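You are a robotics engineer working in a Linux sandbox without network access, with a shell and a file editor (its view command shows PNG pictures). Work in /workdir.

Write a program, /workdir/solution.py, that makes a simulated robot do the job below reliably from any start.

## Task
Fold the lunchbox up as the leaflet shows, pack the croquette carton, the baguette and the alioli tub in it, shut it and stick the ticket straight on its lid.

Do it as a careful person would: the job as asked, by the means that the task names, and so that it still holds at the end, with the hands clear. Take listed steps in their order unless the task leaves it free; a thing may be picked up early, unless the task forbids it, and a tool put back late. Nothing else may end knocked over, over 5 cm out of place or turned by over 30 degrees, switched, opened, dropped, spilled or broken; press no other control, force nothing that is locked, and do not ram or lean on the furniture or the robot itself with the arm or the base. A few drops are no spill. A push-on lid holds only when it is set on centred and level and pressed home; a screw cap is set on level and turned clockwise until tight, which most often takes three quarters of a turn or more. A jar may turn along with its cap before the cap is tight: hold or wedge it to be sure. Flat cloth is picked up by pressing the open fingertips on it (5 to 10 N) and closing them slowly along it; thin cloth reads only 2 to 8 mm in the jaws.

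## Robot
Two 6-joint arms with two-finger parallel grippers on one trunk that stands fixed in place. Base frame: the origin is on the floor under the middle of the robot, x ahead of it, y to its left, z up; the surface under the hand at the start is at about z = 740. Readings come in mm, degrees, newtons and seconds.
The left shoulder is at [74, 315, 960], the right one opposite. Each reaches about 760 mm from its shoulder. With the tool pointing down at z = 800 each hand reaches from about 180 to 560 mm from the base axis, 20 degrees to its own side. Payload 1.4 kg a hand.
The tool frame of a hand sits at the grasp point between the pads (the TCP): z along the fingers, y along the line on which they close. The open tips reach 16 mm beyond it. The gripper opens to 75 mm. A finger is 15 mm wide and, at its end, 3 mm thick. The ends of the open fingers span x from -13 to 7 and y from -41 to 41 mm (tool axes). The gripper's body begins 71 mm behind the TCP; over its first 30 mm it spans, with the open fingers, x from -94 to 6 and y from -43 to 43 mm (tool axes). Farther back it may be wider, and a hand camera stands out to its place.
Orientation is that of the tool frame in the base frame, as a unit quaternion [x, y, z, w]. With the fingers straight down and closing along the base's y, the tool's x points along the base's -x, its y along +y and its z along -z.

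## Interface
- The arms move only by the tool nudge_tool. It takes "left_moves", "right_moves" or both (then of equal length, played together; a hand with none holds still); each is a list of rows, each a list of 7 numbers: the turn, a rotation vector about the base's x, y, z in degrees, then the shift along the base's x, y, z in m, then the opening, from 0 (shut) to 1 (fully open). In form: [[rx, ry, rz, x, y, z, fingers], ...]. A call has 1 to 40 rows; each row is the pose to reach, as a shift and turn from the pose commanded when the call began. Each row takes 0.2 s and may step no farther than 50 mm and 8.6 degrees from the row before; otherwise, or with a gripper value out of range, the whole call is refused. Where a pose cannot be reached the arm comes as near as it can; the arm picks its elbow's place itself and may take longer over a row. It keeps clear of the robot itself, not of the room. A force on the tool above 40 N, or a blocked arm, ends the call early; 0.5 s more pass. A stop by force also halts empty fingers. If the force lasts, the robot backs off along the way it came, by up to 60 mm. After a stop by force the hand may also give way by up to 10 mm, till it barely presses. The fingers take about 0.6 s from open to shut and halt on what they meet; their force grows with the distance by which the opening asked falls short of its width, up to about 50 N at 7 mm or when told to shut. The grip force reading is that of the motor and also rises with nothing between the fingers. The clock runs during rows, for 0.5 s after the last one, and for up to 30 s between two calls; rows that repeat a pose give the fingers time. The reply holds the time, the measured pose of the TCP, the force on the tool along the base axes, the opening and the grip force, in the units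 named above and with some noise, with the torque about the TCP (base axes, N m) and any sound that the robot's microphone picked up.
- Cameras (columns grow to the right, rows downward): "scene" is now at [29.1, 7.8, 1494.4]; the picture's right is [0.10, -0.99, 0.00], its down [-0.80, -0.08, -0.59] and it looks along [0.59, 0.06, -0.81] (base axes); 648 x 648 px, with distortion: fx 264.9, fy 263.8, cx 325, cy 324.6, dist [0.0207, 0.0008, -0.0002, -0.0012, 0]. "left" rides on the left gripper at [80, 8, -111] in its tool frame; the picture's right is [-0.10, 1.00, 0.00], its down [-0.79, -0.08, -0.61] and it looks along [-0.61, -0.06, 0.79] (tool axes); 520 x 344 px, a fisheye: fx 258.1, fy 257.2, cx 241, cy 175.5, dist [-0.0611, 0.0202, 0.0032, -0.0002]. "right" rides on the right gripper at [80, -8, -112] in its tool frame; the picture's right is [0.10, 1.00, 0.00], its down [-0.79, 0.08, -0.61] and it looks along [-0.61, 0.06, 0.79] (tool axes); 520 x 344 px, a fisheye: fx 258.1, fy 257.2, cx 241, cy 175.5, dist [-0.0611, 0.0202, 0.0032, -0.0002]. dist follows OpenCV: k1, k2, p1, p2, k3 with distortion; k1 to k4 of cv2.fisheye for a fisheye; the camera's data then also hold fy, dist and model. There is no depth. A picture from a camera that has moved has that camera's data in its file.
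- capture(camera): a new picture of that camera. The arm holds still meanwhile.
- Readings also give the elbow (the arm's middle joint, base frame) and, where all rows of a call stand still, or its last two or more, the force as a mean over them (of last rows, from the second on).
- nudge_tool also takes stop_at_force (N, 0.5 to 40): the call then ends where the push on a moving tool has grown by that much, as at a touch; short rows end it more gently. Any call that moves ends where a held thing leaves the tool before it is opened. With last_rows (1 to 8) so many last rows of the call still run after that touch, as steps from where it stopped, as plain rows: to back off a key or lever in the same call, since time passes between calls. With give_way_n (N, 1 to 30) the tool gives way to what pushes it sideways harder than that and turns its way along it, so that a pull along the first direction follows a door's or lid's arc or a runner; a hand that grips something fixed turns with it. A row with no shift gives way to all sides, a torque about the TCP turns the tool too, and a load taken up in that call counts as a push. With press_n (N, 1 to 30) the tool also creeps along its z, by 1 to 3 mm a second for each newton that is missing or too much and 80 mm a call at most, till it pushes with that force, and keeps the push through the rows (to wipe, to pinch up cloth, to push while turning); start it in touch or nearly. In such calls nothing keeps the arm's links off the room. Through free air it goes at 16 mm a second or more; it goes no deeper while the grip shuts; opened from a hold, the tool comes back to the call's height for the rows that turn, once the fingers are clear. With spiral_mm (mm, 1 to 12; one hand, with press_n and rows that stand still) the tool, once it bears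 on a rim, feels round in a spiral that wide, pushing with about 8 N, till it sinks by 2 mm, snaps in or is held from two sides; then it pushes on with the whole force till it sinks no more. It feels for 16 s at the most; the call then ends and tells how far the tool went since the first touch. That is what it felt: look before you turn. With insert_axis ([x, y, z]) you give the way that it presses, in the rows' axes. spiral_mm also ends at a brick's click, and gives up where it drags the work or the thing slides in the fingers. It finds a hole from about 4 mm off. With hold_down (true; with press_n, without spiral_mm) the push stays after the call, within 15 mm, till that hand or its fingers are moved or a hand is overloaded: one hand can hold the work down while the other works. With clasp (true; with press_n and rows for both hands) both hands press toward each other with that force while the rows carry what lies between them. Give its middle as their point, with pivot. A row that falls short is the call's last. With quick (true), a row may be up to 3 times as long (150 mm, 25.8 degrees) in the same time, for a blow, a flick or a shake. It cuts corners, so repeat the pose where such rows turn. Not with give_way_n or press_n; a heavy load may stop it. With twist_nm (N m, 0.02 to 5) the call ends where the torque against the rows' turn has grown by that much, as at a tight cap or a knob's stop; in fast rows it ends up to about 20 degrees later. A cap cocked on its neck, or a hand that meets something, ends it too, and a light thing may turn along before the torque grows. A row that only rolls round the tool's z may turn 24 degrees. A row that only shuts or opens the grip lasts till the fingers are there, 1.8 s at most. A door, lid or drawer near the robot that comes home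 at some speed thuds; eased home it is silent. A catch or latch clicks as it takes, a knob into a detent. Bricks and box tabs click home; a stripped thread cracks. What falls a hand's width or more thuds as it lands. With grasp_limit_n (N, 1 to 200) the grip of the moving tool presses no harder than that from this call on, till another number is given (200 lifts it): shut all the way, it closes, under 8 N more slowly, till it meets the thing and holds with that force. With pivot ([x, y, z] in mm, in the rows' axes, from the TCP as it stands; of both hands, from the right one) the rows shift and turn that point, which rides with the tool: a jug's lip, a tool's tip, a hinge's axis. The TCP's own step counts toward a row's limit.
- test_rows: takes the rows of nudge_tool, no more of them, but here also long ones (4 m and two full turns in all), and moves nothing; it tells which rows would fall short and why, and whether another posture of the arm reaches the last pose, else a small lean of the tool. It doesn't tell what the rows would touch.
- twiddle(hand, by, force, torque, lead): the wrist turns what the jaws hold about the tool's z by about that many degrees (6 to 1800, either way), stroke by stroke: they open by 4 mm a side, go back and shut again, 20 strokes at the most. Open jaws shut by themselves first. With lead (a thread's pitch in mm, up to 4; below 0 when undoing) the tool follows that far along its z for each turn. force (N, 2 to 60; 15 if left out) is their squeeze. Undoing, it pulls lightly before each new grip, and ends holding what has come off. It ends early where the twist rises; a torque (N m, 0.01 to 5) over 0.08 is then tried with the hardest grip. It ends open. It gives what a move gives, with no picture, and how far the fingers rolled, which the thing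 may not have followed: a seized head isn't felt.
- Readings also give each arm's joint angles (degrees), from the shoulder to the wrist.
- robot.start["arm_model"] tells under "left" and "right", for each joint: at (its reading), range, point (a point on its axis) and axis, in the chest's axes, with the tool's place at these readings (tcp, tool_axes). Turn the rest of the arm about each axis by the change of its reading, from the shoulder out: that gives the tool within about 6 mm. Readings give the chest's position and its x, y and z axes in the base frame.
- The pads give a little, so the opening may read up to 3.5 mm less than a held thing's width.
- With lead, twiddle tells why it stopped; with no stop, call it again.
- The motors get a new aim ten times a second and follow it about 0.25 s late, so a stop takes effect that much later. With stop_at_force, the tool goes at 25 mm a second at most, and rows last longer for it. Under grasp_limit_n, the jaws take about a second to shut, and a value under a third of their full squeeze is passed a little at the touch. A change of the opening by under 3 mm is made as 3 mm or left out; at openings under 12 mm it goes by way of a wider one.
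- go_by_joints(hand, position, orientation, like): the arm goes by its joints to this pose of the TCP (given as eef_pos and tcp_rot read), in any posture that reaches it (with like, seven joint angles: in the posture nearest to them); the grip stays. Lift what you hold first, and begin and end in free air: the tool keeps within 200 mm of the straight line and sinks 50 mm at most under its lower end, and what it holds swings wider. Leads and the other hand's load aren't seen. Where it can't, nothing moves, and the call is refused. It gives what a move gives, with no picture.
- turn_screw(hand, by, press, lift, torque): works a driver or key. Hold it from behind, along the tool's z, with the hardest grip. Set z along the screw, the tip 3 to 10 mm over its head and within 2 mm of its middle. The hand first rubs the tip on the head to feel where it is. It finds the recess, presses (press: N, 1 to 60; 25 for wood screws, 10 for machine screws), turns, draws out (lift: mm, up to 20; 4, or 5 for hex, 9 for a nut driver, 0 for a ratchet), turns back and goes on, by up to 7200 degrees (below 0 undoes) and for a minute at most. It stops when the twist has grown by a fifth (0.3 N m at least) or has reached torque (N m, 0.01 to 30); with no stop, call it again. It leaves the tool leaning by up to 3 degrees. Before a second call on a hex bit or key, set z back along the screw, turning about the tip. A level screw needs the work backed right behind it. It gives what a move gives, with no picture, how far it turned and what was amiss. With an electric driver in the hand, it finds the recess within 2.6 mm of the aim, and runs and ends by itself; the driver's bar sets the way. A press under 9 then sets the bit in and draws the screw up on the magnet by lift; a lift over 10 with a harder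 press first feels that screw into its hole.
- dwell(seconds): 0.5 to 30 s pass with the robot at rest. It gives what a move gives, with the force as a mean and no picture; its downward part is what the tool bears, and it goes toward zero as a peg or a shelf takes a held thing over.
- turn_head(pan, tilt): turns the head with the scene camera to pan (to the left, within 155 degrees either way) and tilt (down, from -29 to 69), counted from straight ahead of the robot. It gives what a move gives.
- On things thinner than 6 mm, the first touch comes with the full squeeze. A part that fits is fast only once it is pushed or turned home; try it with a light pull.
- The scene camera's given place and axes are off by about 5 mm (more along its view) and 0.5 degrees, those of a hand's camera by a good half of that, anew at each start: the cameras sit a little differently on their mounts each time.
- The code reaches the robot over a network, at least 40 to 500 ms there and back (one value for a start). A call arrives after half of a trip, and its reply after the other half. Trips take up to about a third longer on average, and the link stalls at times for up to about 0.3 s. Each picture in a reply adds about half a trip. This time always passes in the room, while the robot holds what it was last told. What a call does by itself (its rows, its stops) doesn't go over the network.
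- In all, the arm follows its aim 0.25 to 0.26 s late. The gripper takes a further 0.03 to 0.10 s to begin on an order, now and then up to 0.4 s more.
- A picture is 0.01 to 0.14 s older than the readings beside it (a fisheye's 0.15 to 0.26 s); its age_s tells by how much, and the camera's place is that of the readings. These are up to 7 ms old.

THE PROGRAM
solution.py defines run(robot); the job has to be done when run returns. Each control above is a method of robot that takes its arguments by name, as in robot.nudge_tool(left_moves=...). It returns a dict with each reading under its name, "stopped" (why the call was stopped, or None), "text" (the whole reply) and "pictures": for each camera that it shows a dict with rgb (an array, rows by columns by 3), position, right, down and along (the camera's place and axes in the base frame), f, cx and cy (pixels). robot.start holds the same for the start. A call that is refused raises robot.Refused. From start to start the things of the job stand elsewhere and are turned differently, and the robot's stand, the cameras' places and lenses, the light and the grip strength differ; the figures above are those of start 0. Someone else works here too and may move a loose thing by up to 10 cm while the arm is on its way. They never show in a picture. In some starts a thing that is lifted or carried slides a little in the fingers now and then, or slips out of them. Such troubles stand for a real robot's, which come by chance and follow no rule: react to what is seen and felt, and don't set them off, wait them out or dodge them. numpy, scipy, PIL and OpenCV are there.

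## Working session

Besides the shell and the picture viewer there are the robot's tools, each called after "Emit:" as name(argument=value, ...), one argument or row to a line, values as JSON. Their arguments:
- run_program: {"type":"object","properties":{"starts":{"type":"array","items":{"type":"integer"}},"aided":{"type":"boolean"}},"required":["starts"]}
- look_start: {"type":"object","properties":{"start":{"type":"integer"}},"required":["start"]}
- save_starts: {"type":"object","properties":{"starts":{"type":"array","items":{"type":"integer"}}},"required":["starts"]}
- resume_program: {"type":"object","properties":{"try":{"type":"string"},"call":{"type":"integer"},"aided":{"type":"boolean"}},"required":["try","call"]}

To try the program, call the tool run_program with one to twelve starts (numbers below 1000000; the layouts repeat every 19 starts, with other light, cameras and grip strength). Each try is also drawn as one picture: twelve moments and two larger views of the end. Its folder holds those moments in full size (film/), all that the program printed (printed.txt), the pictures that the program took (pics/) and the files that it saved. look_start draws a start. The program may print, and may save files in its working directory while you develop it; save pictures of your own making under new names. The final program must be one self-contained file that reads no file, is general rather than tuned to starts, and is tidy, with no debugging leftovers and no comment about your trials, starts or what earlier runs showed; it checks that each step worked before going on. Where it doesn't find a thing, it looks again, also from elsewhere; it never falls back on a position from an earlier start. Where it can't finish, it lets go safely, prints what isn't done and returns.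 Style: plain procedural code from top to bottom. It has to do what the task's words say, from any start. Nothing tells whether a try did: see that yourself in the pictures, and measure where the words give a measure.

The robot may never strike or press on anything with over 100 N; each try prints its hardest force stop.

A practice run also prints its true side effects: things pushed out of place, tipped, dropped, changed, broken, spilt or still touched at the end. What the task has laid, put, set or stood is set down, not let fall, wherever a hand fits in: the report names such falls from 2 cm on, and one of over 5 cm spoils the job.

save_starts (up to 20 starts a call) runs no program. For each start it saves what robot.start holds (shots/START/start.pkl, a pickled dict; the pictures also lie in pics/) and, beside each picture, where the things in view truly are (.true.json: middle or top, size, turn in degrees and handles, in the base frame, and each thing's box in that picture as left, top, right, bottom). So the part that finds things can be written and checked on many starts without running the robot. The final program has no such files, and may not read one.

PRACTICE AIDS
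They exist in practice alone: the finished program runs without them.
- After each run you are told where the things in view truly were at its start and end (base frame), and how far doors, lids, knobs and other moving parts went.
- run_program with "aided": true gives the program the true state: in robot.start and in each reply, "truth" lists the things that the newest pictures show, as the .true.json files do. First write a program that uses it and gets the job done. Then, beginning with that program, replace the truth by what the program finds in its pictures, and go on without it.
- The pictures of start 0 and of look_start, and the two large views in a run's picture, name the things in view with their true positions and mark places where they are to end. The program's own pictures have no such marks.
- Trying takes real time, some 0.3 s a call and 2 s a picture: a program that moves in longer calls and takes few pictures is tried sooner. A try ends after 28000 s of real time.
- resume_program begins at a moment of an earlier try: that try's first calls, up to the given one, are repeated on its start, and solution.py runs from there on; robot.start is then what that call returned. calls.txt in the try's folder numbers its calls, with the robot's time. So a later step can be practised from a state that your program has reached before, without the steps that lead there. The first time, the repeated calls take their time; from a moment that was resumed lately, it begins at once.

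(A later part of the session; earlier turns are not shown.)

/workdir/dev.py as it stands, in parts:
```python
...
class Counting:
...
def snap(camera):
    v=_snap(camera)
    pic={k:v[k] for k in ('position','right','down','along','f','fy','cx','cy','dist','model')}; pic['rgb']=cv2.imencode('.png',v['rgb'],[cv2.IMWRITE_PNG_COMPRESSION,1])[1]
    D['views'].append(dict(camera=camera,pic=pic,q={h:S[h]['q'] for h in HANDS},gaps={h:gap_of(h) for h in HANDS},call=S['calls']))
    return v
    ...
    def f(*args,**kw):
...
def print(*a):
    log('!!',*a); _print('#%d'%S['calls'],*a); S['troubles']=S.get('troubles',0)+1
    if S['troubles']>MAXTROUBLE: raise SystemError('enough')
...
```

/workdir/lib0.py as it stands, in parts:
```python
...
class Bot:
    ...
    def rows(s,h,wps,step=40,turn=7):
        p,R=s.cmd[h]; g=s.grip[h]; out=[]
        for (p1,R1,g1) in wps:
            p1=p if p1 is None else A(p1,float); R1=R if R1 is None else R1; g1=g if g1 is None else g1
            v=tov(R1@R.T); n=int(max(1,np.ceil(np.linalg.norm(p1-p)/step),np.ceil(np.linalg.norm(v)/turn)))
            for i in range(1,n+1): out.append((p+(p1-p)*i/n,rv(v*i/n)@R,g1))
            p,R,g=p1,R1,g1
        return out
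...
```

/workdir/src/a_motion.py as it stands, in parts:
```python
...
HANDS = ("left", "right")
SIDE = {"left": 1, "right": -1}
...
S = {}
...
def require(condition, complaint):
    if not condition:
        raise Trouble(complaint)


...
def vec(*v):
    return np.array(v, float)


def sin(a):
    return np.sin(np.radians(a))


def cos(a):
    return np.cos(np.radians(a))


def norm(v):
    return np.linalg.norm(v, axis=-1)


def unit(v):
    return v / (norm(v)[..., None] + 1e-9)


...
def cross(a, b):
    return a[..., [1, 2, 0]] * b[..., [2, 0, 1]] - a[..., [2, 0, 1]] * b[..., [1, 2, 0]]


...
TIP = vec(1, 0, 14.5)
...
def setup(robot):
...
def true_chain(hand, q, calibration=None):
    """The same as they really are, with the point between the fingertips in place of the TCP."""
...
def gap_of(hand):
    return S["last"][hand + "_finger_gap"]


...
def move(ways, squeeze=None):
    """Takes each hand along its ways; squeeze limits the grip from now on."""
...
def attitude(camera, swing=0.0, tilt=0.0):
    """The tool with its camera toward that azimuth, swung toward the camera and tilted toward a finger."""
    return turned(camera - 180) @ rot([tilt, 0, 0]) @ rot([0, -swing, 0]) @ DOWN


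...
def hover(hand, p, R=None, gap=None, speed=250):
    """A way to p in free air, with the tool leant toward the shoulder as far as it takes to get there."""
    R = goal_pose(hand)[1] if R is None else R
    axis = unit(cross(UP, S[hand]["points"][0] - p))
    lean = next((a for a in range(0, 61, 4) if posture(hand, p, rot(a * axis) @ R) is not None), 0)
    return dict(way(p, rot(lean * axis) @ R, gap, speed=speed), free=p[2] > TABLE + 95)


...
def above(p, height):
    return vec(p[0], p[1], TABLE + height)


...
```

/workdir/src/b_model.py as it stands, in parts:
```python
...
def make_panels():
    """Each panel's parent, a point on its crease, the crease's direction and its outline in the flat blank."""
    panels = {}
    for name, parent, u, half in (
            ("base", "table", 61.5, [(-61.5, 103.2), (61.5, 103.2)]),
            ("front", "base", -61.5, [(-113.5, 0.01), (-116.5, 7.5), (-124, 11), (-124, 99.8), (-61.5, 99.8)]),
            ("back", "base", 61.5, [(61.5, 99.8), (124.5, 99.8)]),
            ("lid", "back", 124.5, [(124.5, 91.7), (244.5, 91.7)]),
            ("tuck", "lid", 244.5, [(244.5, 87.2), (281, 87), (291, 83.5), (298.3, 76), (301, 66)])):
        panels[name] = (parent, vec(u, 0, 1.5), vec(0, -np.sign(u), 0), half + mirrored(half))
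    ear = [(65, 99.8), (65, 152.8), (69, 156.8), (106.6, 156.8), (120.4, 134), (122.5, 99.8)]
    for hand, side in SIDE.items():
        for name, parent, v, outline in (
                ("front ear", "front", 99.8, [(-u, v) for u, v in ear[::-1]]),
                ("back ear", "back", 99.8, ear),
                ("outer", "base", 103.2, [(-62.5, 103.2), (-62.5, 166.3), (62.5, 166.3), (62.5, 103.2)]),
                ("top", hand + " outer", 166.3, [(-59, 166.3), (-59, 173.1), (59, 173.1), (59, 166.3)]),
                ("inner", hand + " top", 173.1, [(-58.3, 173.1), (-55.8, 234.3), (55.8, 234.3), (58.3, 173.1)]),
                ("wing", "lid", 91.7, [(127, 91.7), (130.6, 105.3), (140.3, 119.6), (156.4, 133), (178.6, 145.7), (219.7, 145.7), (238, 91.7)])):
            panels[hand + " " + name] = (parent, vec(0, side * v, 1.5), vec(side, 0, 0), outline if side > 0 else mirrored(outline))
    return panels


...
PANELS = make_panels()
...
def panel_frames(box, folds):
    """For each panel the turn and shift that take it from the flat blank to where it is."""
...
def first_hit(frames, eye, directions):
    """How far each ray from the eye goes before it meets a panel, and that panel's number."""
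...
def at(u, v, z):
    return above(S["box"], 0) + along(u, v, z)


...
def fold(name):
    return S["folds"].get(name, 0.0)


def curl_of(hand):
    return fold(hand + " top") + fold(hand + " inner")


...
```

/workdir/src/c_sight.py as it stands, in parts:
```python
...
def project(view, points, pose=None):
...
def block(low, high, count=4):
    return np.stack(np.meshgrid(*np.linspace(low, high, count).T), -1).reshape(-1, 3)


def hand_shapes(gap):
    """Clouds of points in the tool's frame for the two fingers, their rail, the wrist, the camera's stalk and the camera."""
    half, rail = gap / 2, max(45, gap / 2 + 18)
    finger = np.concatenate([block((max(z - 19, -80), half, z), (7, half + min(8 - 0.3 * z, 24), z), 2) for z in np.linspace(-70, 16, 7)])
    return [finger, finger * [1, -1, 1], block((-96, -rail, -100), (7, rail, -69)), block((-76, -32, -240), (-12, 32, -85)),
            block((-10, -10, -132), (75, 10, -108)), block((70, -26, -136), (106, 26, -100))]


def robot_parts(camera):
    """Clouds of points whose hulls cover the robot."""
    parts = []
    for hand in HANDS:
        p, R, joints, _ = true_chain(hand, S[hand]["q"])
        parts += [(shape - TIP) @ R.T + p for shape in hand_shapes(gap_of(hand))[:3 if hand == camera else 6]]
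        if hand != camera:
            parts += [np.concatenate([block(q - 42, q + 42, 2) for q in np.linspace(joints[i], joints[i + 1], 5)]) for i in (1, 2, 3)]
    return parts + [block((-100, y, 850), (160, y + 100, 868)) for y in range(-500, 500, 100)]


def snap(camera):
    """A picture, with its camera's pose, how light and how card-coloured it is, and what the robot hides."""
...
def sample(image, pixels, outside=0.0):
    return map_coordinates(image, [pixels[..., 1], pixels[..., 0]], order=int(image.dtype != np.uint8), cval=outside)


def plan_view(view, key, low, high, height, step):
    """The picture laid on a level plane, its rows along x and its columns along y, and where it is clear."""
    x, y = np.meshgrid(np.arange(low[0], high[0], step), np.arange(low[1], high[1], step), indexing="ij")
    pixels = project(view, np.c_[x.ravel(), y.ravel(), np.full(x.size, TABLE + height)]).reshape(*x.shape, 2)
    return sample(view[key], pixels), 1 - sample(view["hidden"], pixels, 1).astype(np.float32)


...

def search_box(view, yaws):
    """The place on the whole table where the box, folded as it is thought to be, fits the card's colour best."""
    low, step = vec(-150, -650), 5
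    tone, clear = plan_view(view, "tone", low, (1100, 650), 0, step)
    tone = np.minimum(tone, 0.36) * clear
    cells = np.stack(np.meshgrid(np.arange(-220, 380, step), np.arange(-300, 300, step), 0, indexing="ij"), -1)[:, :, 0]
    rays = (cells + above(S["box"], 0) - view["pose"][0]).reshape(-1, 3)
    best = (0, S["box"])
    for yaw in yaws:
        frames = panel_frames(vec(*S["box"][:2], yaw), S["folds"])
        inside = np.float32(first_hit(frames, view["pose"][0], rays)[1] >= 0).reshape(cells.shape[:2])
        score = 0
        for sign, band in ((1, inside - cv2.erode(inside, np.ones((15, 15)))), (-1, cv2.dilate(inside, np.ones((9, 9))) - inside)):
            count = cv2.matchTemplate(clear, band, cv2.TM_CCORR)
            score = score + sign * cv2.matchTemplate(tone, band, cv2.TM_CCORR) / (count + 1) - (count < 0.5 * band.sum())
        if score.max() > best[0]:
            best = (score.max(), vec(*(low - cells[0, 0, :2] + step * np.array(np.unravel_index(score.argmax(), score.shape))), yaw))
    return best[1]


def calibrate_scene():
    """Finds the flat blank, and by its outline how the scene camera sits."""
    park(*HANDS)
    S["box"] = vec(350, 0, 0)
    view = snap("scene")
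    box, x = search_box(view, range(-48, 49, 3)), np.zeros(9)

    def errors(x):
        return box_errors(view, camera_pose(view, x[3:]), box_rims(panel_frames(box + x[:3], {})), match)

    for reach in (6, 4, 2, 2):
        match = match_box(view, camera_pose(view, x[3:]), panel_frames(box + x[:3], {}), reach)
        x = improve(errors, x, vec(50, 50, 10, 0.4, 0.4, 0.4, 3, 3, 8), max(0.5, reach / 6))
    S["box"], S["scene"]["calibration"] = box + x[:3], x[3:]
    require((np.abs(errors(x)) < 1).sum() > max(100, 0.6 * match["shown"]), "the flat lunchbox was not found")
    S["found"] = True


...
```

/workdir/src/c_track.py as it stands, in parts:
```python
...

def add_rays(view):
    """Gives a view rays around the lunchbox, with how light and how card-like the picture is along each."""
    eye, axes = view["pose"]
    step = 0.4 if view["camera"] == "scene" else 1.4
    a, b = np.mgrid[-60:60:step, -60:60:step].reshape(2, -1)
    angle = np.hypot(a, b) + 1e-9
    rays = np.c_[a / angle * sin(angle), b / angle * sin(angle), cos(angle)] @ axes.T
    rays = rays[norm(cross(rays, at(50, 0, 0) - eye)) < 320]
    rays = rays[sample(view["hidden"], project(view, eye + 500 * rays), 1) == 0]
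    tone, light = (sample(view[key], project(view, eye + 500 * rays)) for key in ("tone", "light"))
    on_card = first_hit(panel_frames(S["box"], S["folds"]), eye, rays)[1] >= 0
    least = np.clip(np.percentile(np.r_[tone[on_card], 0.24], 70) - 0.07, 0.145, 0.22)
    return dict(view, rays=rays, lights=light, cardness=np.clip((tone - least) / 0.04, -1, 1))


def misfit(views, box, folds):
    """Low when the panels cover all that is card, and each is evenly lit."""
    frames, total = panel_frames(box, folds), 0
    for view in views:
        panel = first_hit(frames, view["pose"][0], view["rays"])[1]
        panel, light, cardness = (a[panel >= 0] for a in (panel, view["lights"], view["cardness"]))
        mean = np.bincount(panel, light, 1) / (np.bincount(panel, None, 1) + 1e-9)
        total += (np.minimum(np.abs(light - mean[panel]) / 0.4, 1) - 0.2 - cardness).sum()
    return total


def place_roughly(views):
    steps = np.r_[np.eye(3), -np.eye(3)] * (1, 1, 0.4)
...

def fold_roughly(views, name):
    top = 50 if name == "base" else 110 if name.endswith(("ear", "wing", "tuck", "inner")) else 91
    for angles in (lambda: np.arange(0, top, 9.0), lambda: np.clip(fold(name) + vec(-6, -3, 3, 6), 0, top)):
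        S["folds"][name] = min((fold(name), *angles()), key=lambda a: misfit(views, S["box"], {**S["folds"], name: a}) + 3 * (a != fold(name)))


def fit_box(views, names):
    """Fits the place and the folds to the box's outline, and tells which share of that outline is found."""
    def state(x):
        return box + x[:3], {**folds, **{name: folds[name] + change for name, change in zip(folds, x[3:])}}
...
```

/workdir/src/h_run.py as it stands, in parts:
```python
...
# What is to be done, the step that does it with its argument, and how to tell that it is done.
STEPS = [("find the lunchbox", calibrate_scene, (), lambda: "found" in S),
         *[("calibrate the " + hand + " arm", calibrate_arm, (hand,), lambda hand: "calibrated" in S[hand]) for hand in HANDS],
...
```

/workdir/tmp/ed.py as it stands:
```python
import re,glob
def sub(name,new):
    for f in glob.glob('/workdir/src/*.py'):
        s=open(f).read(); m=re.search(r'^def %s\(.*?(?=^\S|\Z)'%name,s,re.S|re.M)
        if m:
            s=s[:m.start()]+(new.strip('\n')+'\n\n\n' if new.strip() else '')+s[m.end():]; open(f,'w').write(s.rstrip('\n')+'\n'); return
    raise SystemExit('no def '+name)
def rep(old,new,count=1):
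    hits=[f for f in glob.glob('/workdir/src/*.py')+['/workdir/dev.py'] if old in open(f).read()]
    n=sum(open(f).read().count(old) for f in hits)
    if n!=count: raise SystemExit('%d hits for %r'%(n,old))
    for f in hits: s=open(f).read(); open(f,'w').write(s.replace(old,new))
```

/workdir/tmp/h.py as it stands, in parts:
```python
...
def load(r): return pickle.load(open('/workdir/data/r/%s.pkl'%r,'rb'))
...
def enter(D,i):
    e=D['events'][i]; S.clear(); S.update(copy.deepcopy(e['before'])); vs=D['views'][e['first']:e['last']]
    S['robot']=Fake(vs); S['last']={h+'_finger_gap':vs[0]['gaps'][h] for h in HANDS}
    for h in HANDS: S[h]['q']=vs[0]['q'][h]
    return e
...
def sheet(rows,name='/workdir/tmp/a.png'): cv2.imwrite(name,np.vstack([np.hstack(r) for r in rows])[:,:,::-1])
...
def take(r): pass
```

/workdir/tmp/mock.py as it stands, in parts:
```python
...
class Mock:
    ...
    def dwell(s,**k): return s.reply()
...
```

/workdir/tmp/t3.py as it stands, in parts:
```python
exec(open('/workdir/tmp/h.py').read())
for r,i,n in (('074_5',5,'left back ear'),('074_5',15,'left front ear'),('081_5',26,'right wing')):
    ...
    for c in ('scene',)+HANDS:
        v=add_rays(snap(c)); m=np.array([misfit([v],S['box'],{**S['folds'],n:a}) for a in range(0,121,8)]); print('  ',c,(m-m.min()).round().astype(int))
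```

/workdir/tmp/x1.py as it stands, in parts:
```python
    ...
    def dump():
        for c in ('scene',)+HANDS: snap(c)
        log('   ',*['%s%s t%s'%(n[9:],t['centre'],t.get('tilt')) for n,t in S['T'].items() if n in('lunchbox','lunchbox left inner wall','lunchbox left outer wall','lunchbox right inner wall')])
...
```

View /workdir/tmp/a.png

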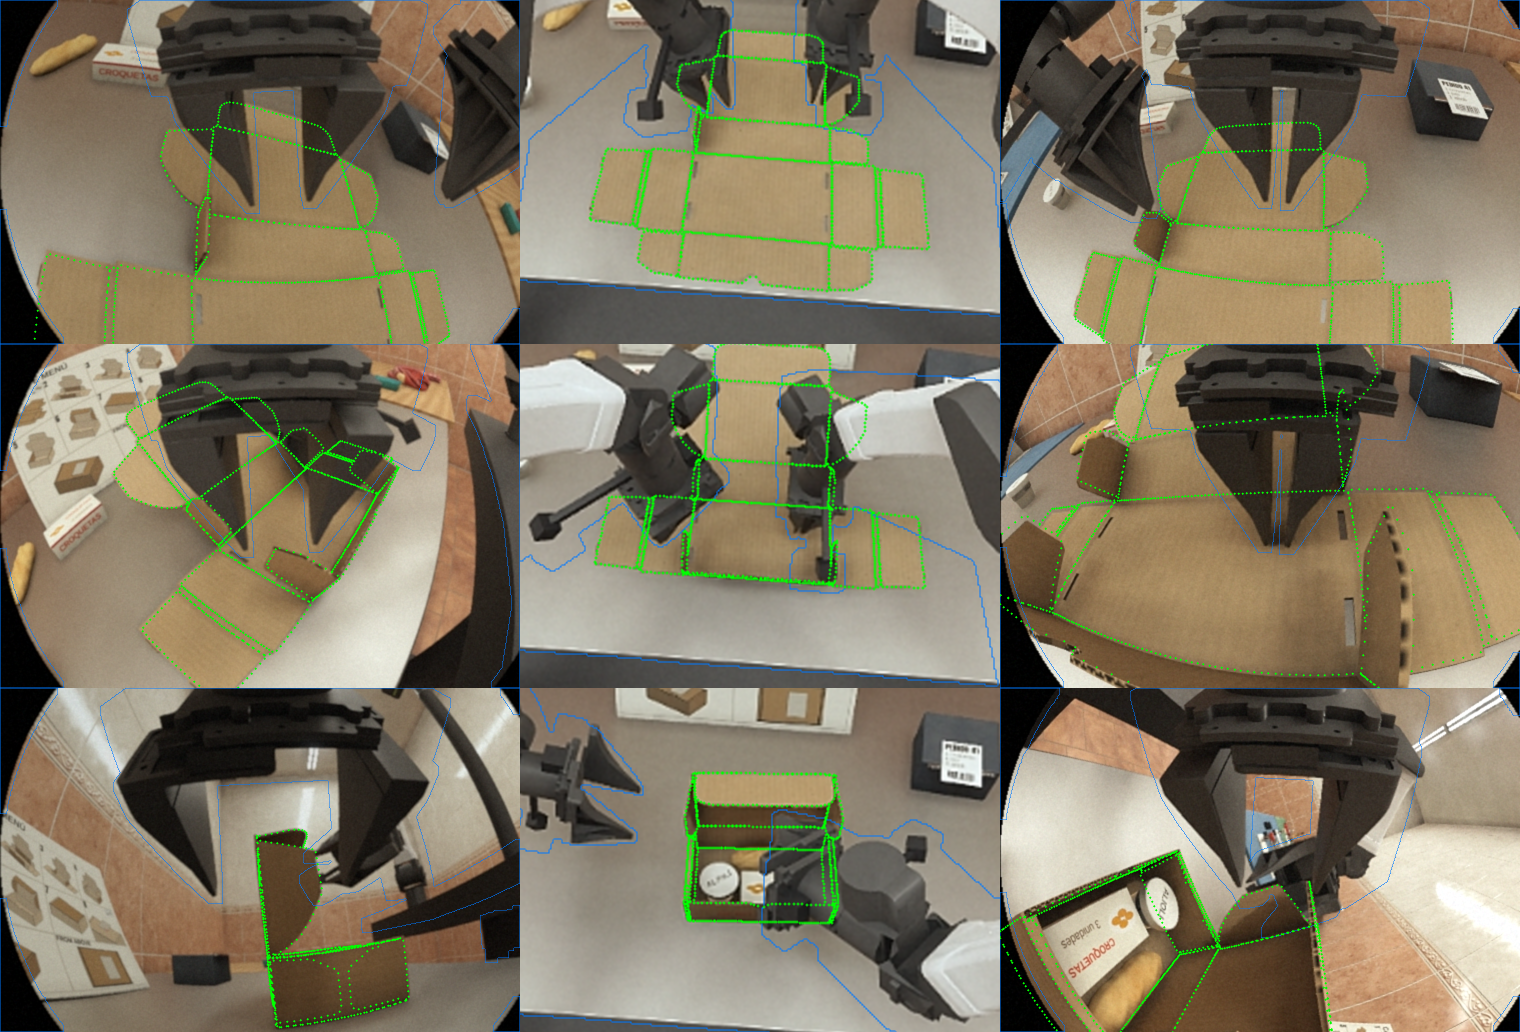

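```bash
cd /workdir && cat > tmp/t4.py <<'E'
exec(open('/workdir/tmp/h.py').read())
row=[]
for r,i in (('074_5',5),('074_5',15)):
    D=load(r); e=enter(D,i); v=snap('scene'); im=v['rgb'].copy()
    cs,_=cv2.findContours(v['hidden'],cv2.RETR_LIST,cv2.CHAIN_APPROX_NONE); cv2.drawContours(im,cs,-1,(0,120,255),1)
    for h in HANDS:
        J=true_chain(h,S[h]['q'])[2]
        if i==5 and h=='left': print(J, true_chain(h,S[h]['q'])[3])
        for k,p in enumerate(project(v,J)): cv2.circle(im,tuple(p.round().astype(int).tolist()),3,(255,0,0),-1); cv2.putText(im,str(k),tuple(p.round().astype(int).tolist()),0,.5,(255,255,0))
    row.append(im[100:560])
sheet([row])
E
python3 tmp/t4.py
```

```text
[[  67.7  298.8  920.2]
 [  85.9  291.3  961.3]
 [ 239.4  228.1 1166.6]
 [ 458.2  141.  1075.9]
 [ 505.7  122.4 1009.3]
 [ 469.4  122.6  970.7]] [[ 0.   0.  -1. ]
 [ 0.4  0.9  0. ]
 [ 0.4  0.9  0. ]
 [ 0.4  0.9  0. ]
 [ 0.9 -0.4  0.2]
 [ 0.   0.4  0.9]]
```

View /workdir/tmp/a.png

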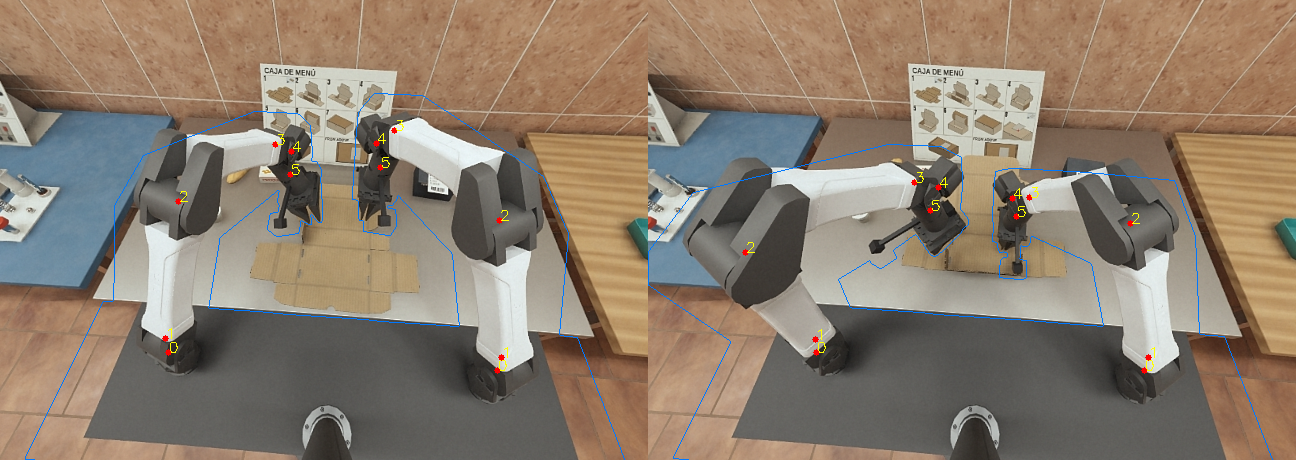

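```bash
cd /workdir && cat > tmp/e.py <<'E'
import sys; sys.path.insert(0,'tmp')
from ed import *
sub('robot_parts','''
def robot_parts(camera):
    """Clouds of points whose hulls cover the robot."""
    parts = []
    for hand in HANDS:
        p, R, joints, axes = true_chain(hand, S[hand]["q"])
        parts += [(shape - TIP) @ R.T + p for shape in hand_shapes(gap_of(hand))[:3 if hand == camera else 6]]
        arm = [*joints[1:3], joints[2] + 60 * unit(cross(joints[3] - joints[2], axes[2])), *joints[3:5]]
        if hand != camera:
            parts += [np.concatenate([block(q - 33, q + 33, 2) for q in np.linspace(a, b, 5)]) for a, b in zip(arm, arm[1:])]
    return parts + [block((-100, y, 850), (160, y + 100, 868)) for y in range(-500, 500, 100)]
''')
sub('add_rays','''
def add_rays(view):
    """Gives a view a grid of rays around the lunchbox, with how card-like it is along each and how its light steps between them."""
    eye, axes = view["pose"]
    step = 0.4 if view["camera"] == "scene" else 1.3
    a, b = np.mgrid[-60:60:step, -60:60:step]
    angle = np.hypot(a, b) + 1e-9
    rays = np.stack([a / angle * sin(angle), b / angle * sin(angle), cos(angle)], -1) @ axes.T
    used = norm(cross(rays, at(50, 0, 0) - eye)) < 320
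    used[used] = sample(view["hidden"], project(view, eye + 500 * rays[used]), 1) == 0
    rays, index = rays[used], np.cumsum(used).reshape(used.shape) - 1
    pairs = np.concatenate([np.stack([i[:-1], i[1:]])[:, u[:-1] & u[1:]] for i, u in ((index, used), (index.T, used.T))], 1)
    tone, light = (sample(view[key], project(view, eye + 500 * rays)) for key in ("tone", "light"))
    on_card = first_hit(panel_frames(S["box"], S["folds"]), eye, rays)[1] >= 0
    least = np.clip(np.percentile(np.r_[tone[on_card], 0.24], 70) - 0.07, 0.145, 0.22)
    return dict(view, rays=rays, lights=light, pairs=pairs, cardness=np.clip((tone - least) / 0.04, -1, 1),
                contrast=np.abs(light[pairs[0]] - light[pairs[1]]))
''')
sub('misfit','''
def misfit(views, box, folds, W=[0.3,1.5,0.25,0.25]):
    """Low when the panels cover all that is card, and meet where the light steps."""
    frames, total = panel_frames(box, folds), 0
    for view in views:
        panel = first_hit(frames, view["pose"][0], view["rays"])[1]
        one, other = panel[view["pairs"]]
        total -= W[1] * (np.minimum(view["contrast"][(one != other) & (one >= 0) & (other >= 0)] / W[2], 1) - W[3]).sum()
        panel, light, cardness = (a[panel >= 0] for a in (panel, view["lights"], view["cardness"]))
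        mean = np.bincount(panel, light, 1) / (np.bincount(panel, None, 1) + 1e-9)
        total += (W[0] * (np.minimum(np.abs(light - mean[panel]) / 0.4, 1) - 0.2) - cardness).sum()
    return total
''')
E
python3 tmp/e.py; cat > tmp/t5.py <<'E'
exec(open('/workdir/tmp/h.py').read())
NAMES={4:['left back ear'],5:['right back ear'],6:['back'],7:['front'],8:['right front ear'],9:['left front ear'],17:['right wing','tuck','left wing'],18:['lid'],19:['lid']}
out=[]
for r in sys.argv[2:]:
    D=load(r); ev=D['events']
    for i,e in enumerate(ev):
        last=i+1==len(ev) or ev[i+1]['step']!=e['step'] or ev[i+1]['kind']=='survey' or e['step']==17
        if e['kind']!='look' or not last: continue
        for n in NAMES.get(e['step'],[]):
            if n not in e['truth']['folds']: continue
            enter(D,i); S['box']=e['after']['box']; S['folds']=e['after']['folds']
            views=[add_rays(snap(c)) for c in ('scene',)+HANDS if c=='scene' or norm(S[c]['force'][:3])<4]; rows=[]
            for a in range(0,112,3):
                fr=panel_frames(S['box'],{**S['folds'],n:a}); f=np.zeros(12)
                for v in views:
                    p=first_hit(fr,v['pose'][0],v['rays'])[1]; o,t=p[v['pairs']]; c=v['contrast'][(o!=t)&(o>=0)&(t>=0)]; c2=v['contrast'][(o!=t)&((o<0)|(t<0))]
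                    p,l,k=(x[p>=0] for x in (p,v['lights'],v['cardness'])); m=np.bincount(p,l,1)/(np.bincount(p,None,1)+1e-9)
                    f+=[-k.sum(),(np.minimum(abs(l-m[p])/.4,1)-.2).sum(),len(c),*[np.minimum(c/s,1).sum() for s in (.15,.25,.4,.6)],len(c2),*[np.minimum(c2/s,1).sum() for s in (.15,.25,.4,.6)]]
                rows.append(f)
            out.append((r,i,n,e['truth']['folds'][n],np.array(rows)))
pickle.dump(out,open(sys.argv[1],'wb'))
E
export OMP_NUM_THREADS=1; python3 tmp/t5.py tmp/f1.pkl 072_0 072_1 072_13 072_16 072_2 072_5 073_1 & python3 tmp/t5.py tmp/f2.pkl 073_2 073_5 074_0 074_13 074_16 074_5 081_5; wait
cat > tmp/t6.py <<'E'
import pickle,numpy as np,itertools
O=pickle.load(open('tmp/f1.pkl','rb'))+pickle.load(open('tmp/f2.pkl','rb')); R=[]
for h,w,s,b,sil in itertools.product((0,.3,1),(0,1,2,4),range(4),(.1,.2,.3,.4,.5),(0,1)):
    e=np.array([3*np.argmin(f[:,0]+h*f[:,1]-w*(f[:,3+s]-b*f[:,2]+sil*(f[:,8+s]-b*f[:,7])))-t for *_,t,f in O]); R.append((np.minimum(abs(e),20).mean().round(2),(abs(e)>7).sum(),h,w,s,b,sil,e))
R.sort(key=lambda r:r[0]); print(len(O))
for r in R[:6]+[r for r in R if r[2]==0][:3]+[r for r in R if r[3]==0][:1]: print(r[:-1])
print([(o[0],o[1],o[2],round(o[3]),round(e)) for o,e in zip(O,[r for r in R if r[2]==0][0][-1]) if abs(e)>6])
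E
python3 tmp/t6.py
```

```text
114
(np.float64(1.88), np.int64(0), 0.3, 1, 3, 0.2, 1)
(np.float64(1.88), np.int64(2), 0.3, 1, 3, 0.5, 0)
(np.float64(1.88), np.int64(1), 0.3, 2, 3, 0.1, 1)
(np.float64(1.9), np.int64(0), 0.3, 1, 3, 0.1, 1)
(np.float64(1.9), np.int64(1), 0.3, 2, 2, 0.2, 1)
(np.float64(1.93), np.int64(1), 0.3, 1, 2, 0.1, 1)
(np.float64(1.94), np.int64(2), 0, 2, 3, 0.1, 1)
(np.float64(2.01), np.int64(2), 0, 4, 3, 0.1, 1)
(np.float64(2.03), np.int64(2), 0, 2, 3, 0.2, 1)
(np.float64(2.12), np.int64(2), 0.3, 0, 0, 0.1, 0)
[('072_13', 35, 'right front ear', 84, -6), ('074_13', 22, 'right back ear', 91, -10), ('074_13', 29, 'right front ear', 88, -10)]
```

```bash
cd /workdir && cat > tmp/e.py <<'E'
import sys; sys.path.insert(0,'tmp')
from ed import *
rep("contrast=np.abs(light[pairs[0]] - light[pairs[1]]))","contrast=np.minimum(np.abs(light[pairs[0]] - light[pairs[1]]) / 0.6, 1) - 0.2)")
sub('misfit','''
def misfit(views, box, folds):
    """Low when the panels cover all that is card, are evenly lit, and end where the light steps."""
    frames, total = panel_frames(box, folds), 0
    for view in views:
        panel = first_hit(frames, view["pose"][0], view["rays"])[1]
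        total -= view["contrast"][np.not_equal(*panel[view["pairs"]])].sum()
        panel, light, cardness = (a[panel >= 0] for a in (panel, view["lights"], view["cardness"]))
        mean = np.bincount(panel, light, 1) / (np.bincount(panel, None, 1) + 1e-9)
        total += (0.75 * np.minimum(np.abs(light - mean[panel]), 0.4) - 0.06 - cardness).sum()
    return total
''')
sub('fold_roughly','''
def fold_roughly(views, name):
    def score(angle):
        return misfit(views, S["box"], {**S["folds"], name: angle}) + 0.05 * abs(angle - fold(name))

    top = 45 if name == "base" else 109 if name.endswith(("ear", "wing", "tuck", "inner")) else 91
    angle = min((fold(name), *range(0, top, 6)), key=score)
    S["folds"][name] = min(np.clip(angle + vec(0, -2, 2), 0, top), key=score)
''')
sub('look','''
def fit_views(names, rounds):
    take(S["robot"].dwell(seconds=0.5))
    views = [add_rays(snap(camera)) for camera in ("scene", *HANDS) if camera == "scene" or norm(S[camera]["force"][:3]) < 4]
    for name in names:
        fold_roughly(views, name)
    for _ in range(rounds):
        place_roughly(views)
        for name in names:
            fold_roughly(views, name)
    share = fit_box(views, names)
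    probe("share", round(share, 2))
    require(share > 0.5, "the lunchbox is not where and as it should be")
    S["seen"] = (S["box"], dict(S["folds"]))


def look(*names):
    """Sees where the lunchbox is and how far the named panels are folded."""
    before = S["box"]
    fit_views(names, 1)
    require(norm(S["box"] - before) < 25, "the lunchbox has moved")


def survey():
    """Looks for the lunchbox afresh, and from three sides at every panel that has been worked on."""
    names = [name for name in PANELS if name in S["folds"]]
    S["box"], S["folds"] = S["seen"][0], {**S["folds"], **{name: S["seen"][1].get(name, 0.0) for name in names}}
    S["box"] = search_box(snap("scene"), 160, 45)
    move({hand: [hover(hand, at(-50, SIDE[hand] * 240, 240), attitude(180 - 35 * SIDE[hand], 5), 75)] for hand in HANDS})
    fit_views(names, 2)
''')
sub('search_box','''
def search_box(view, reach, turn):
    """The place, so far and so much turned from its last, where the box as it is folded fits the card's colour best."""
    step, best = 5, (0, S["box"])
    low = S["box"][:2] - reach
    tone, clear = plan_view(view, "tone", low - (220, 300), low + 2 * reach + (400, 300), 0, step)
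    tone = np.clip(tone, 0.1, 0.24) * clear
    cells = np.stack(np.meshgrid(np.arange(-220, 400, step), np.arange(-300, 300, step), 0, indexing="ij"), -1)[:, :, 0]
    rays = (cells + above(S["box"], 0) - view["pose"][0]).reshape(-1, 3)
    for yaw in S["box"][2] + np.arange(-turn, turn + 1, 3):
        frames = panel_frames(vec(*S["box"][:2], yaw), S["folds"])
        inside = np.float32(first_hit(frames, view["pose"][0], rays)[1] >= 0).reshape(cells.shape[:2])
        score = 0
        for sign, band in ((1, inside - cv2.erode(inside, np.ones((15, 15)))), (-1, cv2.dilate(inside, np.ones((9, 9))) - inside)):
            count = cv2.matchTemplate(clear, band, cv2.TM_CCORR)
            score = score + sign * cv2.matchTemplate(tone, band, cv2.TM_CCORR) / (count + 1) - (count < 0.5 * band.sum())
        if score.max() > best[0]:
            best = (score.max(), vec(*(low + step * np.array(np.unravel_index(score.argmax(), score.shape))), yaw))
    return best[1]
''')
rep('search_box(view, range(-48, 49, 3))','search_box(view, 300, 48)')
rep('    S["found"] = True\n','    S["seen"] = (S["box"], {})\n')
rep('lambda: "found" in S','lambda: "seen" in S')
E
python3 tmp/e.py; cat > tmp/t2.py <<'E'
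exec(open('/workdir/tmp/h.py').read())
NAMES={4:['left back ear'],5:['right back ear'],6:['back'],7:['front'],8:['right front ear'],9:['left front ear'],10:['left outer','left top'],11:['right outer','right top'],17:['right wing','tuck','left wing'],18:['lid'],19:['lid']}
rng=np.random.default_rng(0); E=[]; Q=[]
def probe(t,q): Q.append(q)
for a in sys.argv[1:]:
    r,*sel=a.split(':'); D=load(r)
    for i,e in enumerate(D['events']):
        if e['kind'] not in('look',) or e['truth']['box'] is None or (sel and i not in eval(sel[0])): continue
        enter(D,i); t=e['truth']; names=NAMES.get(e['step'],[])
        S['folds']={k:v+rng.normal()*1.5 for k,v in S['folds'].items() if abs(v)>1.5}
        t0=time.time(); msg=''
        try: look(*names)
        except Trouble as x: msg=str(x)[13:24]
        d=S['box']-t['box']; E.append(d); q=Q[-1]
        bad={k:(round(fold(k)),round(v)) for k,v in t['folds'].items() if abs(fold(k)-v)>(6 if k.endswith(('ear','wing','tuck')) else 3.5) and not k.endswith(('top','inner'))}
        for h in HANDS:
            if h+' top' in t['folds'] and h+' inner' in t['folds']:
                c=t['folds'][h+' top']+t['folds'][h+' inner']
                if abs(c-curl_of(h))>8: bad[h+' curl']=(round(curl_of(h)),round(c))
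        if sel or bad or norm(d)>2.7 or q<0.7 or msg: print(r,i,'s%d'%e['step'],d,q,bad or '',msg)
print(len(E),np.median(E,0),np.percentile(np.abs(E),90,axis=0))
E
export OMP_NUM_THREADS=1; python3 tmp/t2.py 073_1 074_13 074_0 > tmp/o1 & python3 tmp/t2.py 073_2 074_16 081_5; wait; cat tmp/o1
```

```text
073_2 13 s7 [ 0.3 -0.1  0.1] 0.82 {'front': (4, 8)} 
073_2 23 s11 [-0.1 -0.3  0.2] 0.78 {'left outer': (36, 1)} 
073_2 26 s12 [ 0.   0.8 -0.3] 0.81 {'right outer': (37, 0)} 
073_2 36 s12 [ 0.1 -0.1  0.2] 0.61  
073_2 37 s12 [-0.5  2.9 -0. ] 0.46 {'back': (90, 42)} is not wher
073_2 44 s12 [ 2.7 -3.  -0.3] 0.58 {'back': (85, 42), 'front': (89, 78)} 
073_2 54 s12 [ 2.4  1.2 -0.1] 0.95 {'front': (92, 88)} 
074_16 5 s4 [ 0.3 -0.   0.1] 0.94  has moved
074_16 14 s7 [-1.4  0.2  0.2] 0.85 {'front': (4, 0)} 
074_16 18 s7 [29.6 -2.1 -0. ] 0.52 {'front': (86, 68)} has moved
074_16 19 s7 [ 5.1  1.3 -0.2] 0.67 {'front': (79, 68), 'back': (37, 33), 'base': (10, 0)} 
074_16 27 s8 [24.4 -0.5 -0.2] 0.25 {'base': (10, 15)} is not wher
074_16 28 s8 [ 5.9 -3.  -0. ] 0.34 {'right front ear': (108, 88), 'base': (12, 0)} is not wher
074_16 32 s10 [-0.6  0.2  0.1] 0.91 {'left outer': (32, 28)} 
074_16 35 s11 [-0.8  0.7 -0.2] 0.91 {'right outer': (31, 27)} 
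074_16 38 s12 [1.8 2.7 1.1] 0.84  
074_16 54 s17 [ 0.6  0.1 -0.1] 0.95 {'front': (86, 90)} 
074_16 56 s17 [-0.4  1.1 -0.5] 0.9 {'left outer': (95, 90)} 
074_16 57 s17 [-0.4  0.6 -0.5] 0.88 {'tuck': (109, 87)} 
074_16 60 s17 [ 0.1  0.9 -0.4] 0.91 {'left wing': (10, 3), 'tuck': (94, 88)} 
081_5 5 s12 [ 0.8  1.2 -0.3] 0.93 {'left outer': (35, 30)} 
081_5 25 s17 [ 0.2  0.5 -0.4] 0.87 {'tuck': (74, 83)} 
081_5 27 s18 [ 0.1 -0.1 -0.3] 0.9 {'left wing': (81, 88), 'right wing': (81, 88)} 
081_5 28 s19 [ 0.5 -0.  -0.4] 0.9 {'right outer': (94, 90)} 
98 [ 0.2  0.3 -0. ] [1.5 1.3 0.4]
073_1 22 s11 [-1.2 -1.4  0.5] 0.77 {'left outer': (38, 4)} 
073_1 24 s11 [-0.5  1.2 -0.2] 0.89 {'right curl': (23, 34)} 
073_1 25 s12 [-0.1  0.3  0. ] 0.8 {'right outer': (35, 26)} 
074_13 12 s4 [-0.2 -1.   0.3] 0.87  has moved
074_13 24 s7 [-1.4 -1.6  0.4] 0.88 {'front': (5, 0)} 
074_13 33 s10 [-0.8 -1.4  0.3] 0.92 {'left curl': (10, -1)} 
074_13 34 s11 [-0.8 -1.4  0.5] 0.75 {'left outer': (41, 1)} 
074_13 39 s12 [ 2.  -1.9  0.3] 0.92  
074_0 24 s11 [-0.9 -1.4  0.4] 0.75 {'left outer': (34, 0)} 
074_0 27 s12 [-1.1  1.1 -0.3] 0.77 {'right outer': (36, 3)} 
074_0 31 s12 [-0.7  1.2 -0. ] 0.65  
074_0 32 s12 [-4.5  1.6 -1.1] 0.19 {'right outer': (36, 10), 'right front ear': (90, 69), 'front': (90, 55), 'back': (87, 36)} is not wher
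074_0 33 s12 [0.4 6.4 0.3] 0.53 {'left front ear': (80, 86), 'back': (85, 28), 'front': (92, 74), 'right front ear': (68, 86), 'right curl': (83, 72)} has moved
074_0 37 s12 [-1.7  2.8 -0.4] 0.8  
074_0 38 s12 [ 0.7  1.1 -0.1] 0.94 {'left front ear': (85, 93)} 
88 [-0.3 -0.1  0.1] [1.3 1.8 0.5]
```

```bash
cd /workdir && cat > tmp/e.py <<'E'
import sys; sys.path.insert(0,'tmp')
from ed import *
rep("vec(0, -np.sign(u), 0), half","vec(0, np.sign(u - np.mean(half, 0)[0]), 0), half")
E
python3 tmp/e.py; export OMP_NUM_THREADS=1; python3 tmp/t2.py '074_16:[18,27,28]'; ls shots | tr '\n' ' '; cat >> tmp/h.py <<'E'
import json
def enter_start(n):
    st=pickle.load(open('/workdir/shots/%d/start.pkl'%n,'rb'))
    class R:
        start=st
        def capture(s,camera): return dict(pictures={camera:st['pictures'][camera]})
    S.clear(); setup(R()); d={}
    for f in glob.glob('/workdir/shots/%d/pics/*.true.json'%n):
        T=json.load(open(f)); d.update({t['name']:t for t in (T if isinstance(T,list) else T['things'])})
    return d
def plan_rgb(v,low,high,h,step):
    return np.dstack([plan_view(dict(v,c=v['rgb'][:,:,k].astype(float)),'c',low,high,h,step)[0] for k in range(3)]).astype(np.uint8)[::-1,::-1].copy()
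E
cat > tmp/t4.py <<'E'
exec(open('/workdir/tmp/h.py').read())
ims=[]
for r in ('074_0','073_1','073_2','074_5','074_13','074_16'):
    D=load(r); enter(D,0); ims.append(plan_rgb(snap('scene'),(150,-680),(900,680),30,1.8))
sheet([ims[:2],ims[2:4],ims[4:]])
E
python3 tmp/t4.py
```

```text
074_16 18 s7 [-0.4 -0.2 -0. ] 0.89  
074_16 27 s8 [-0.3  0.3 -0.2] 0.93  
074_16 28 s8 [-16.7   1.1   0.2] 0.55 {'right front ear': (60, 88), 'base': (13, 0)} 
3 [-0.4  0.3 -0. ] [13.5  1.   0.2]
0 1 10 11 12 13 14 15 16 17 18 2 3 4 5 6 7 8 9 
```

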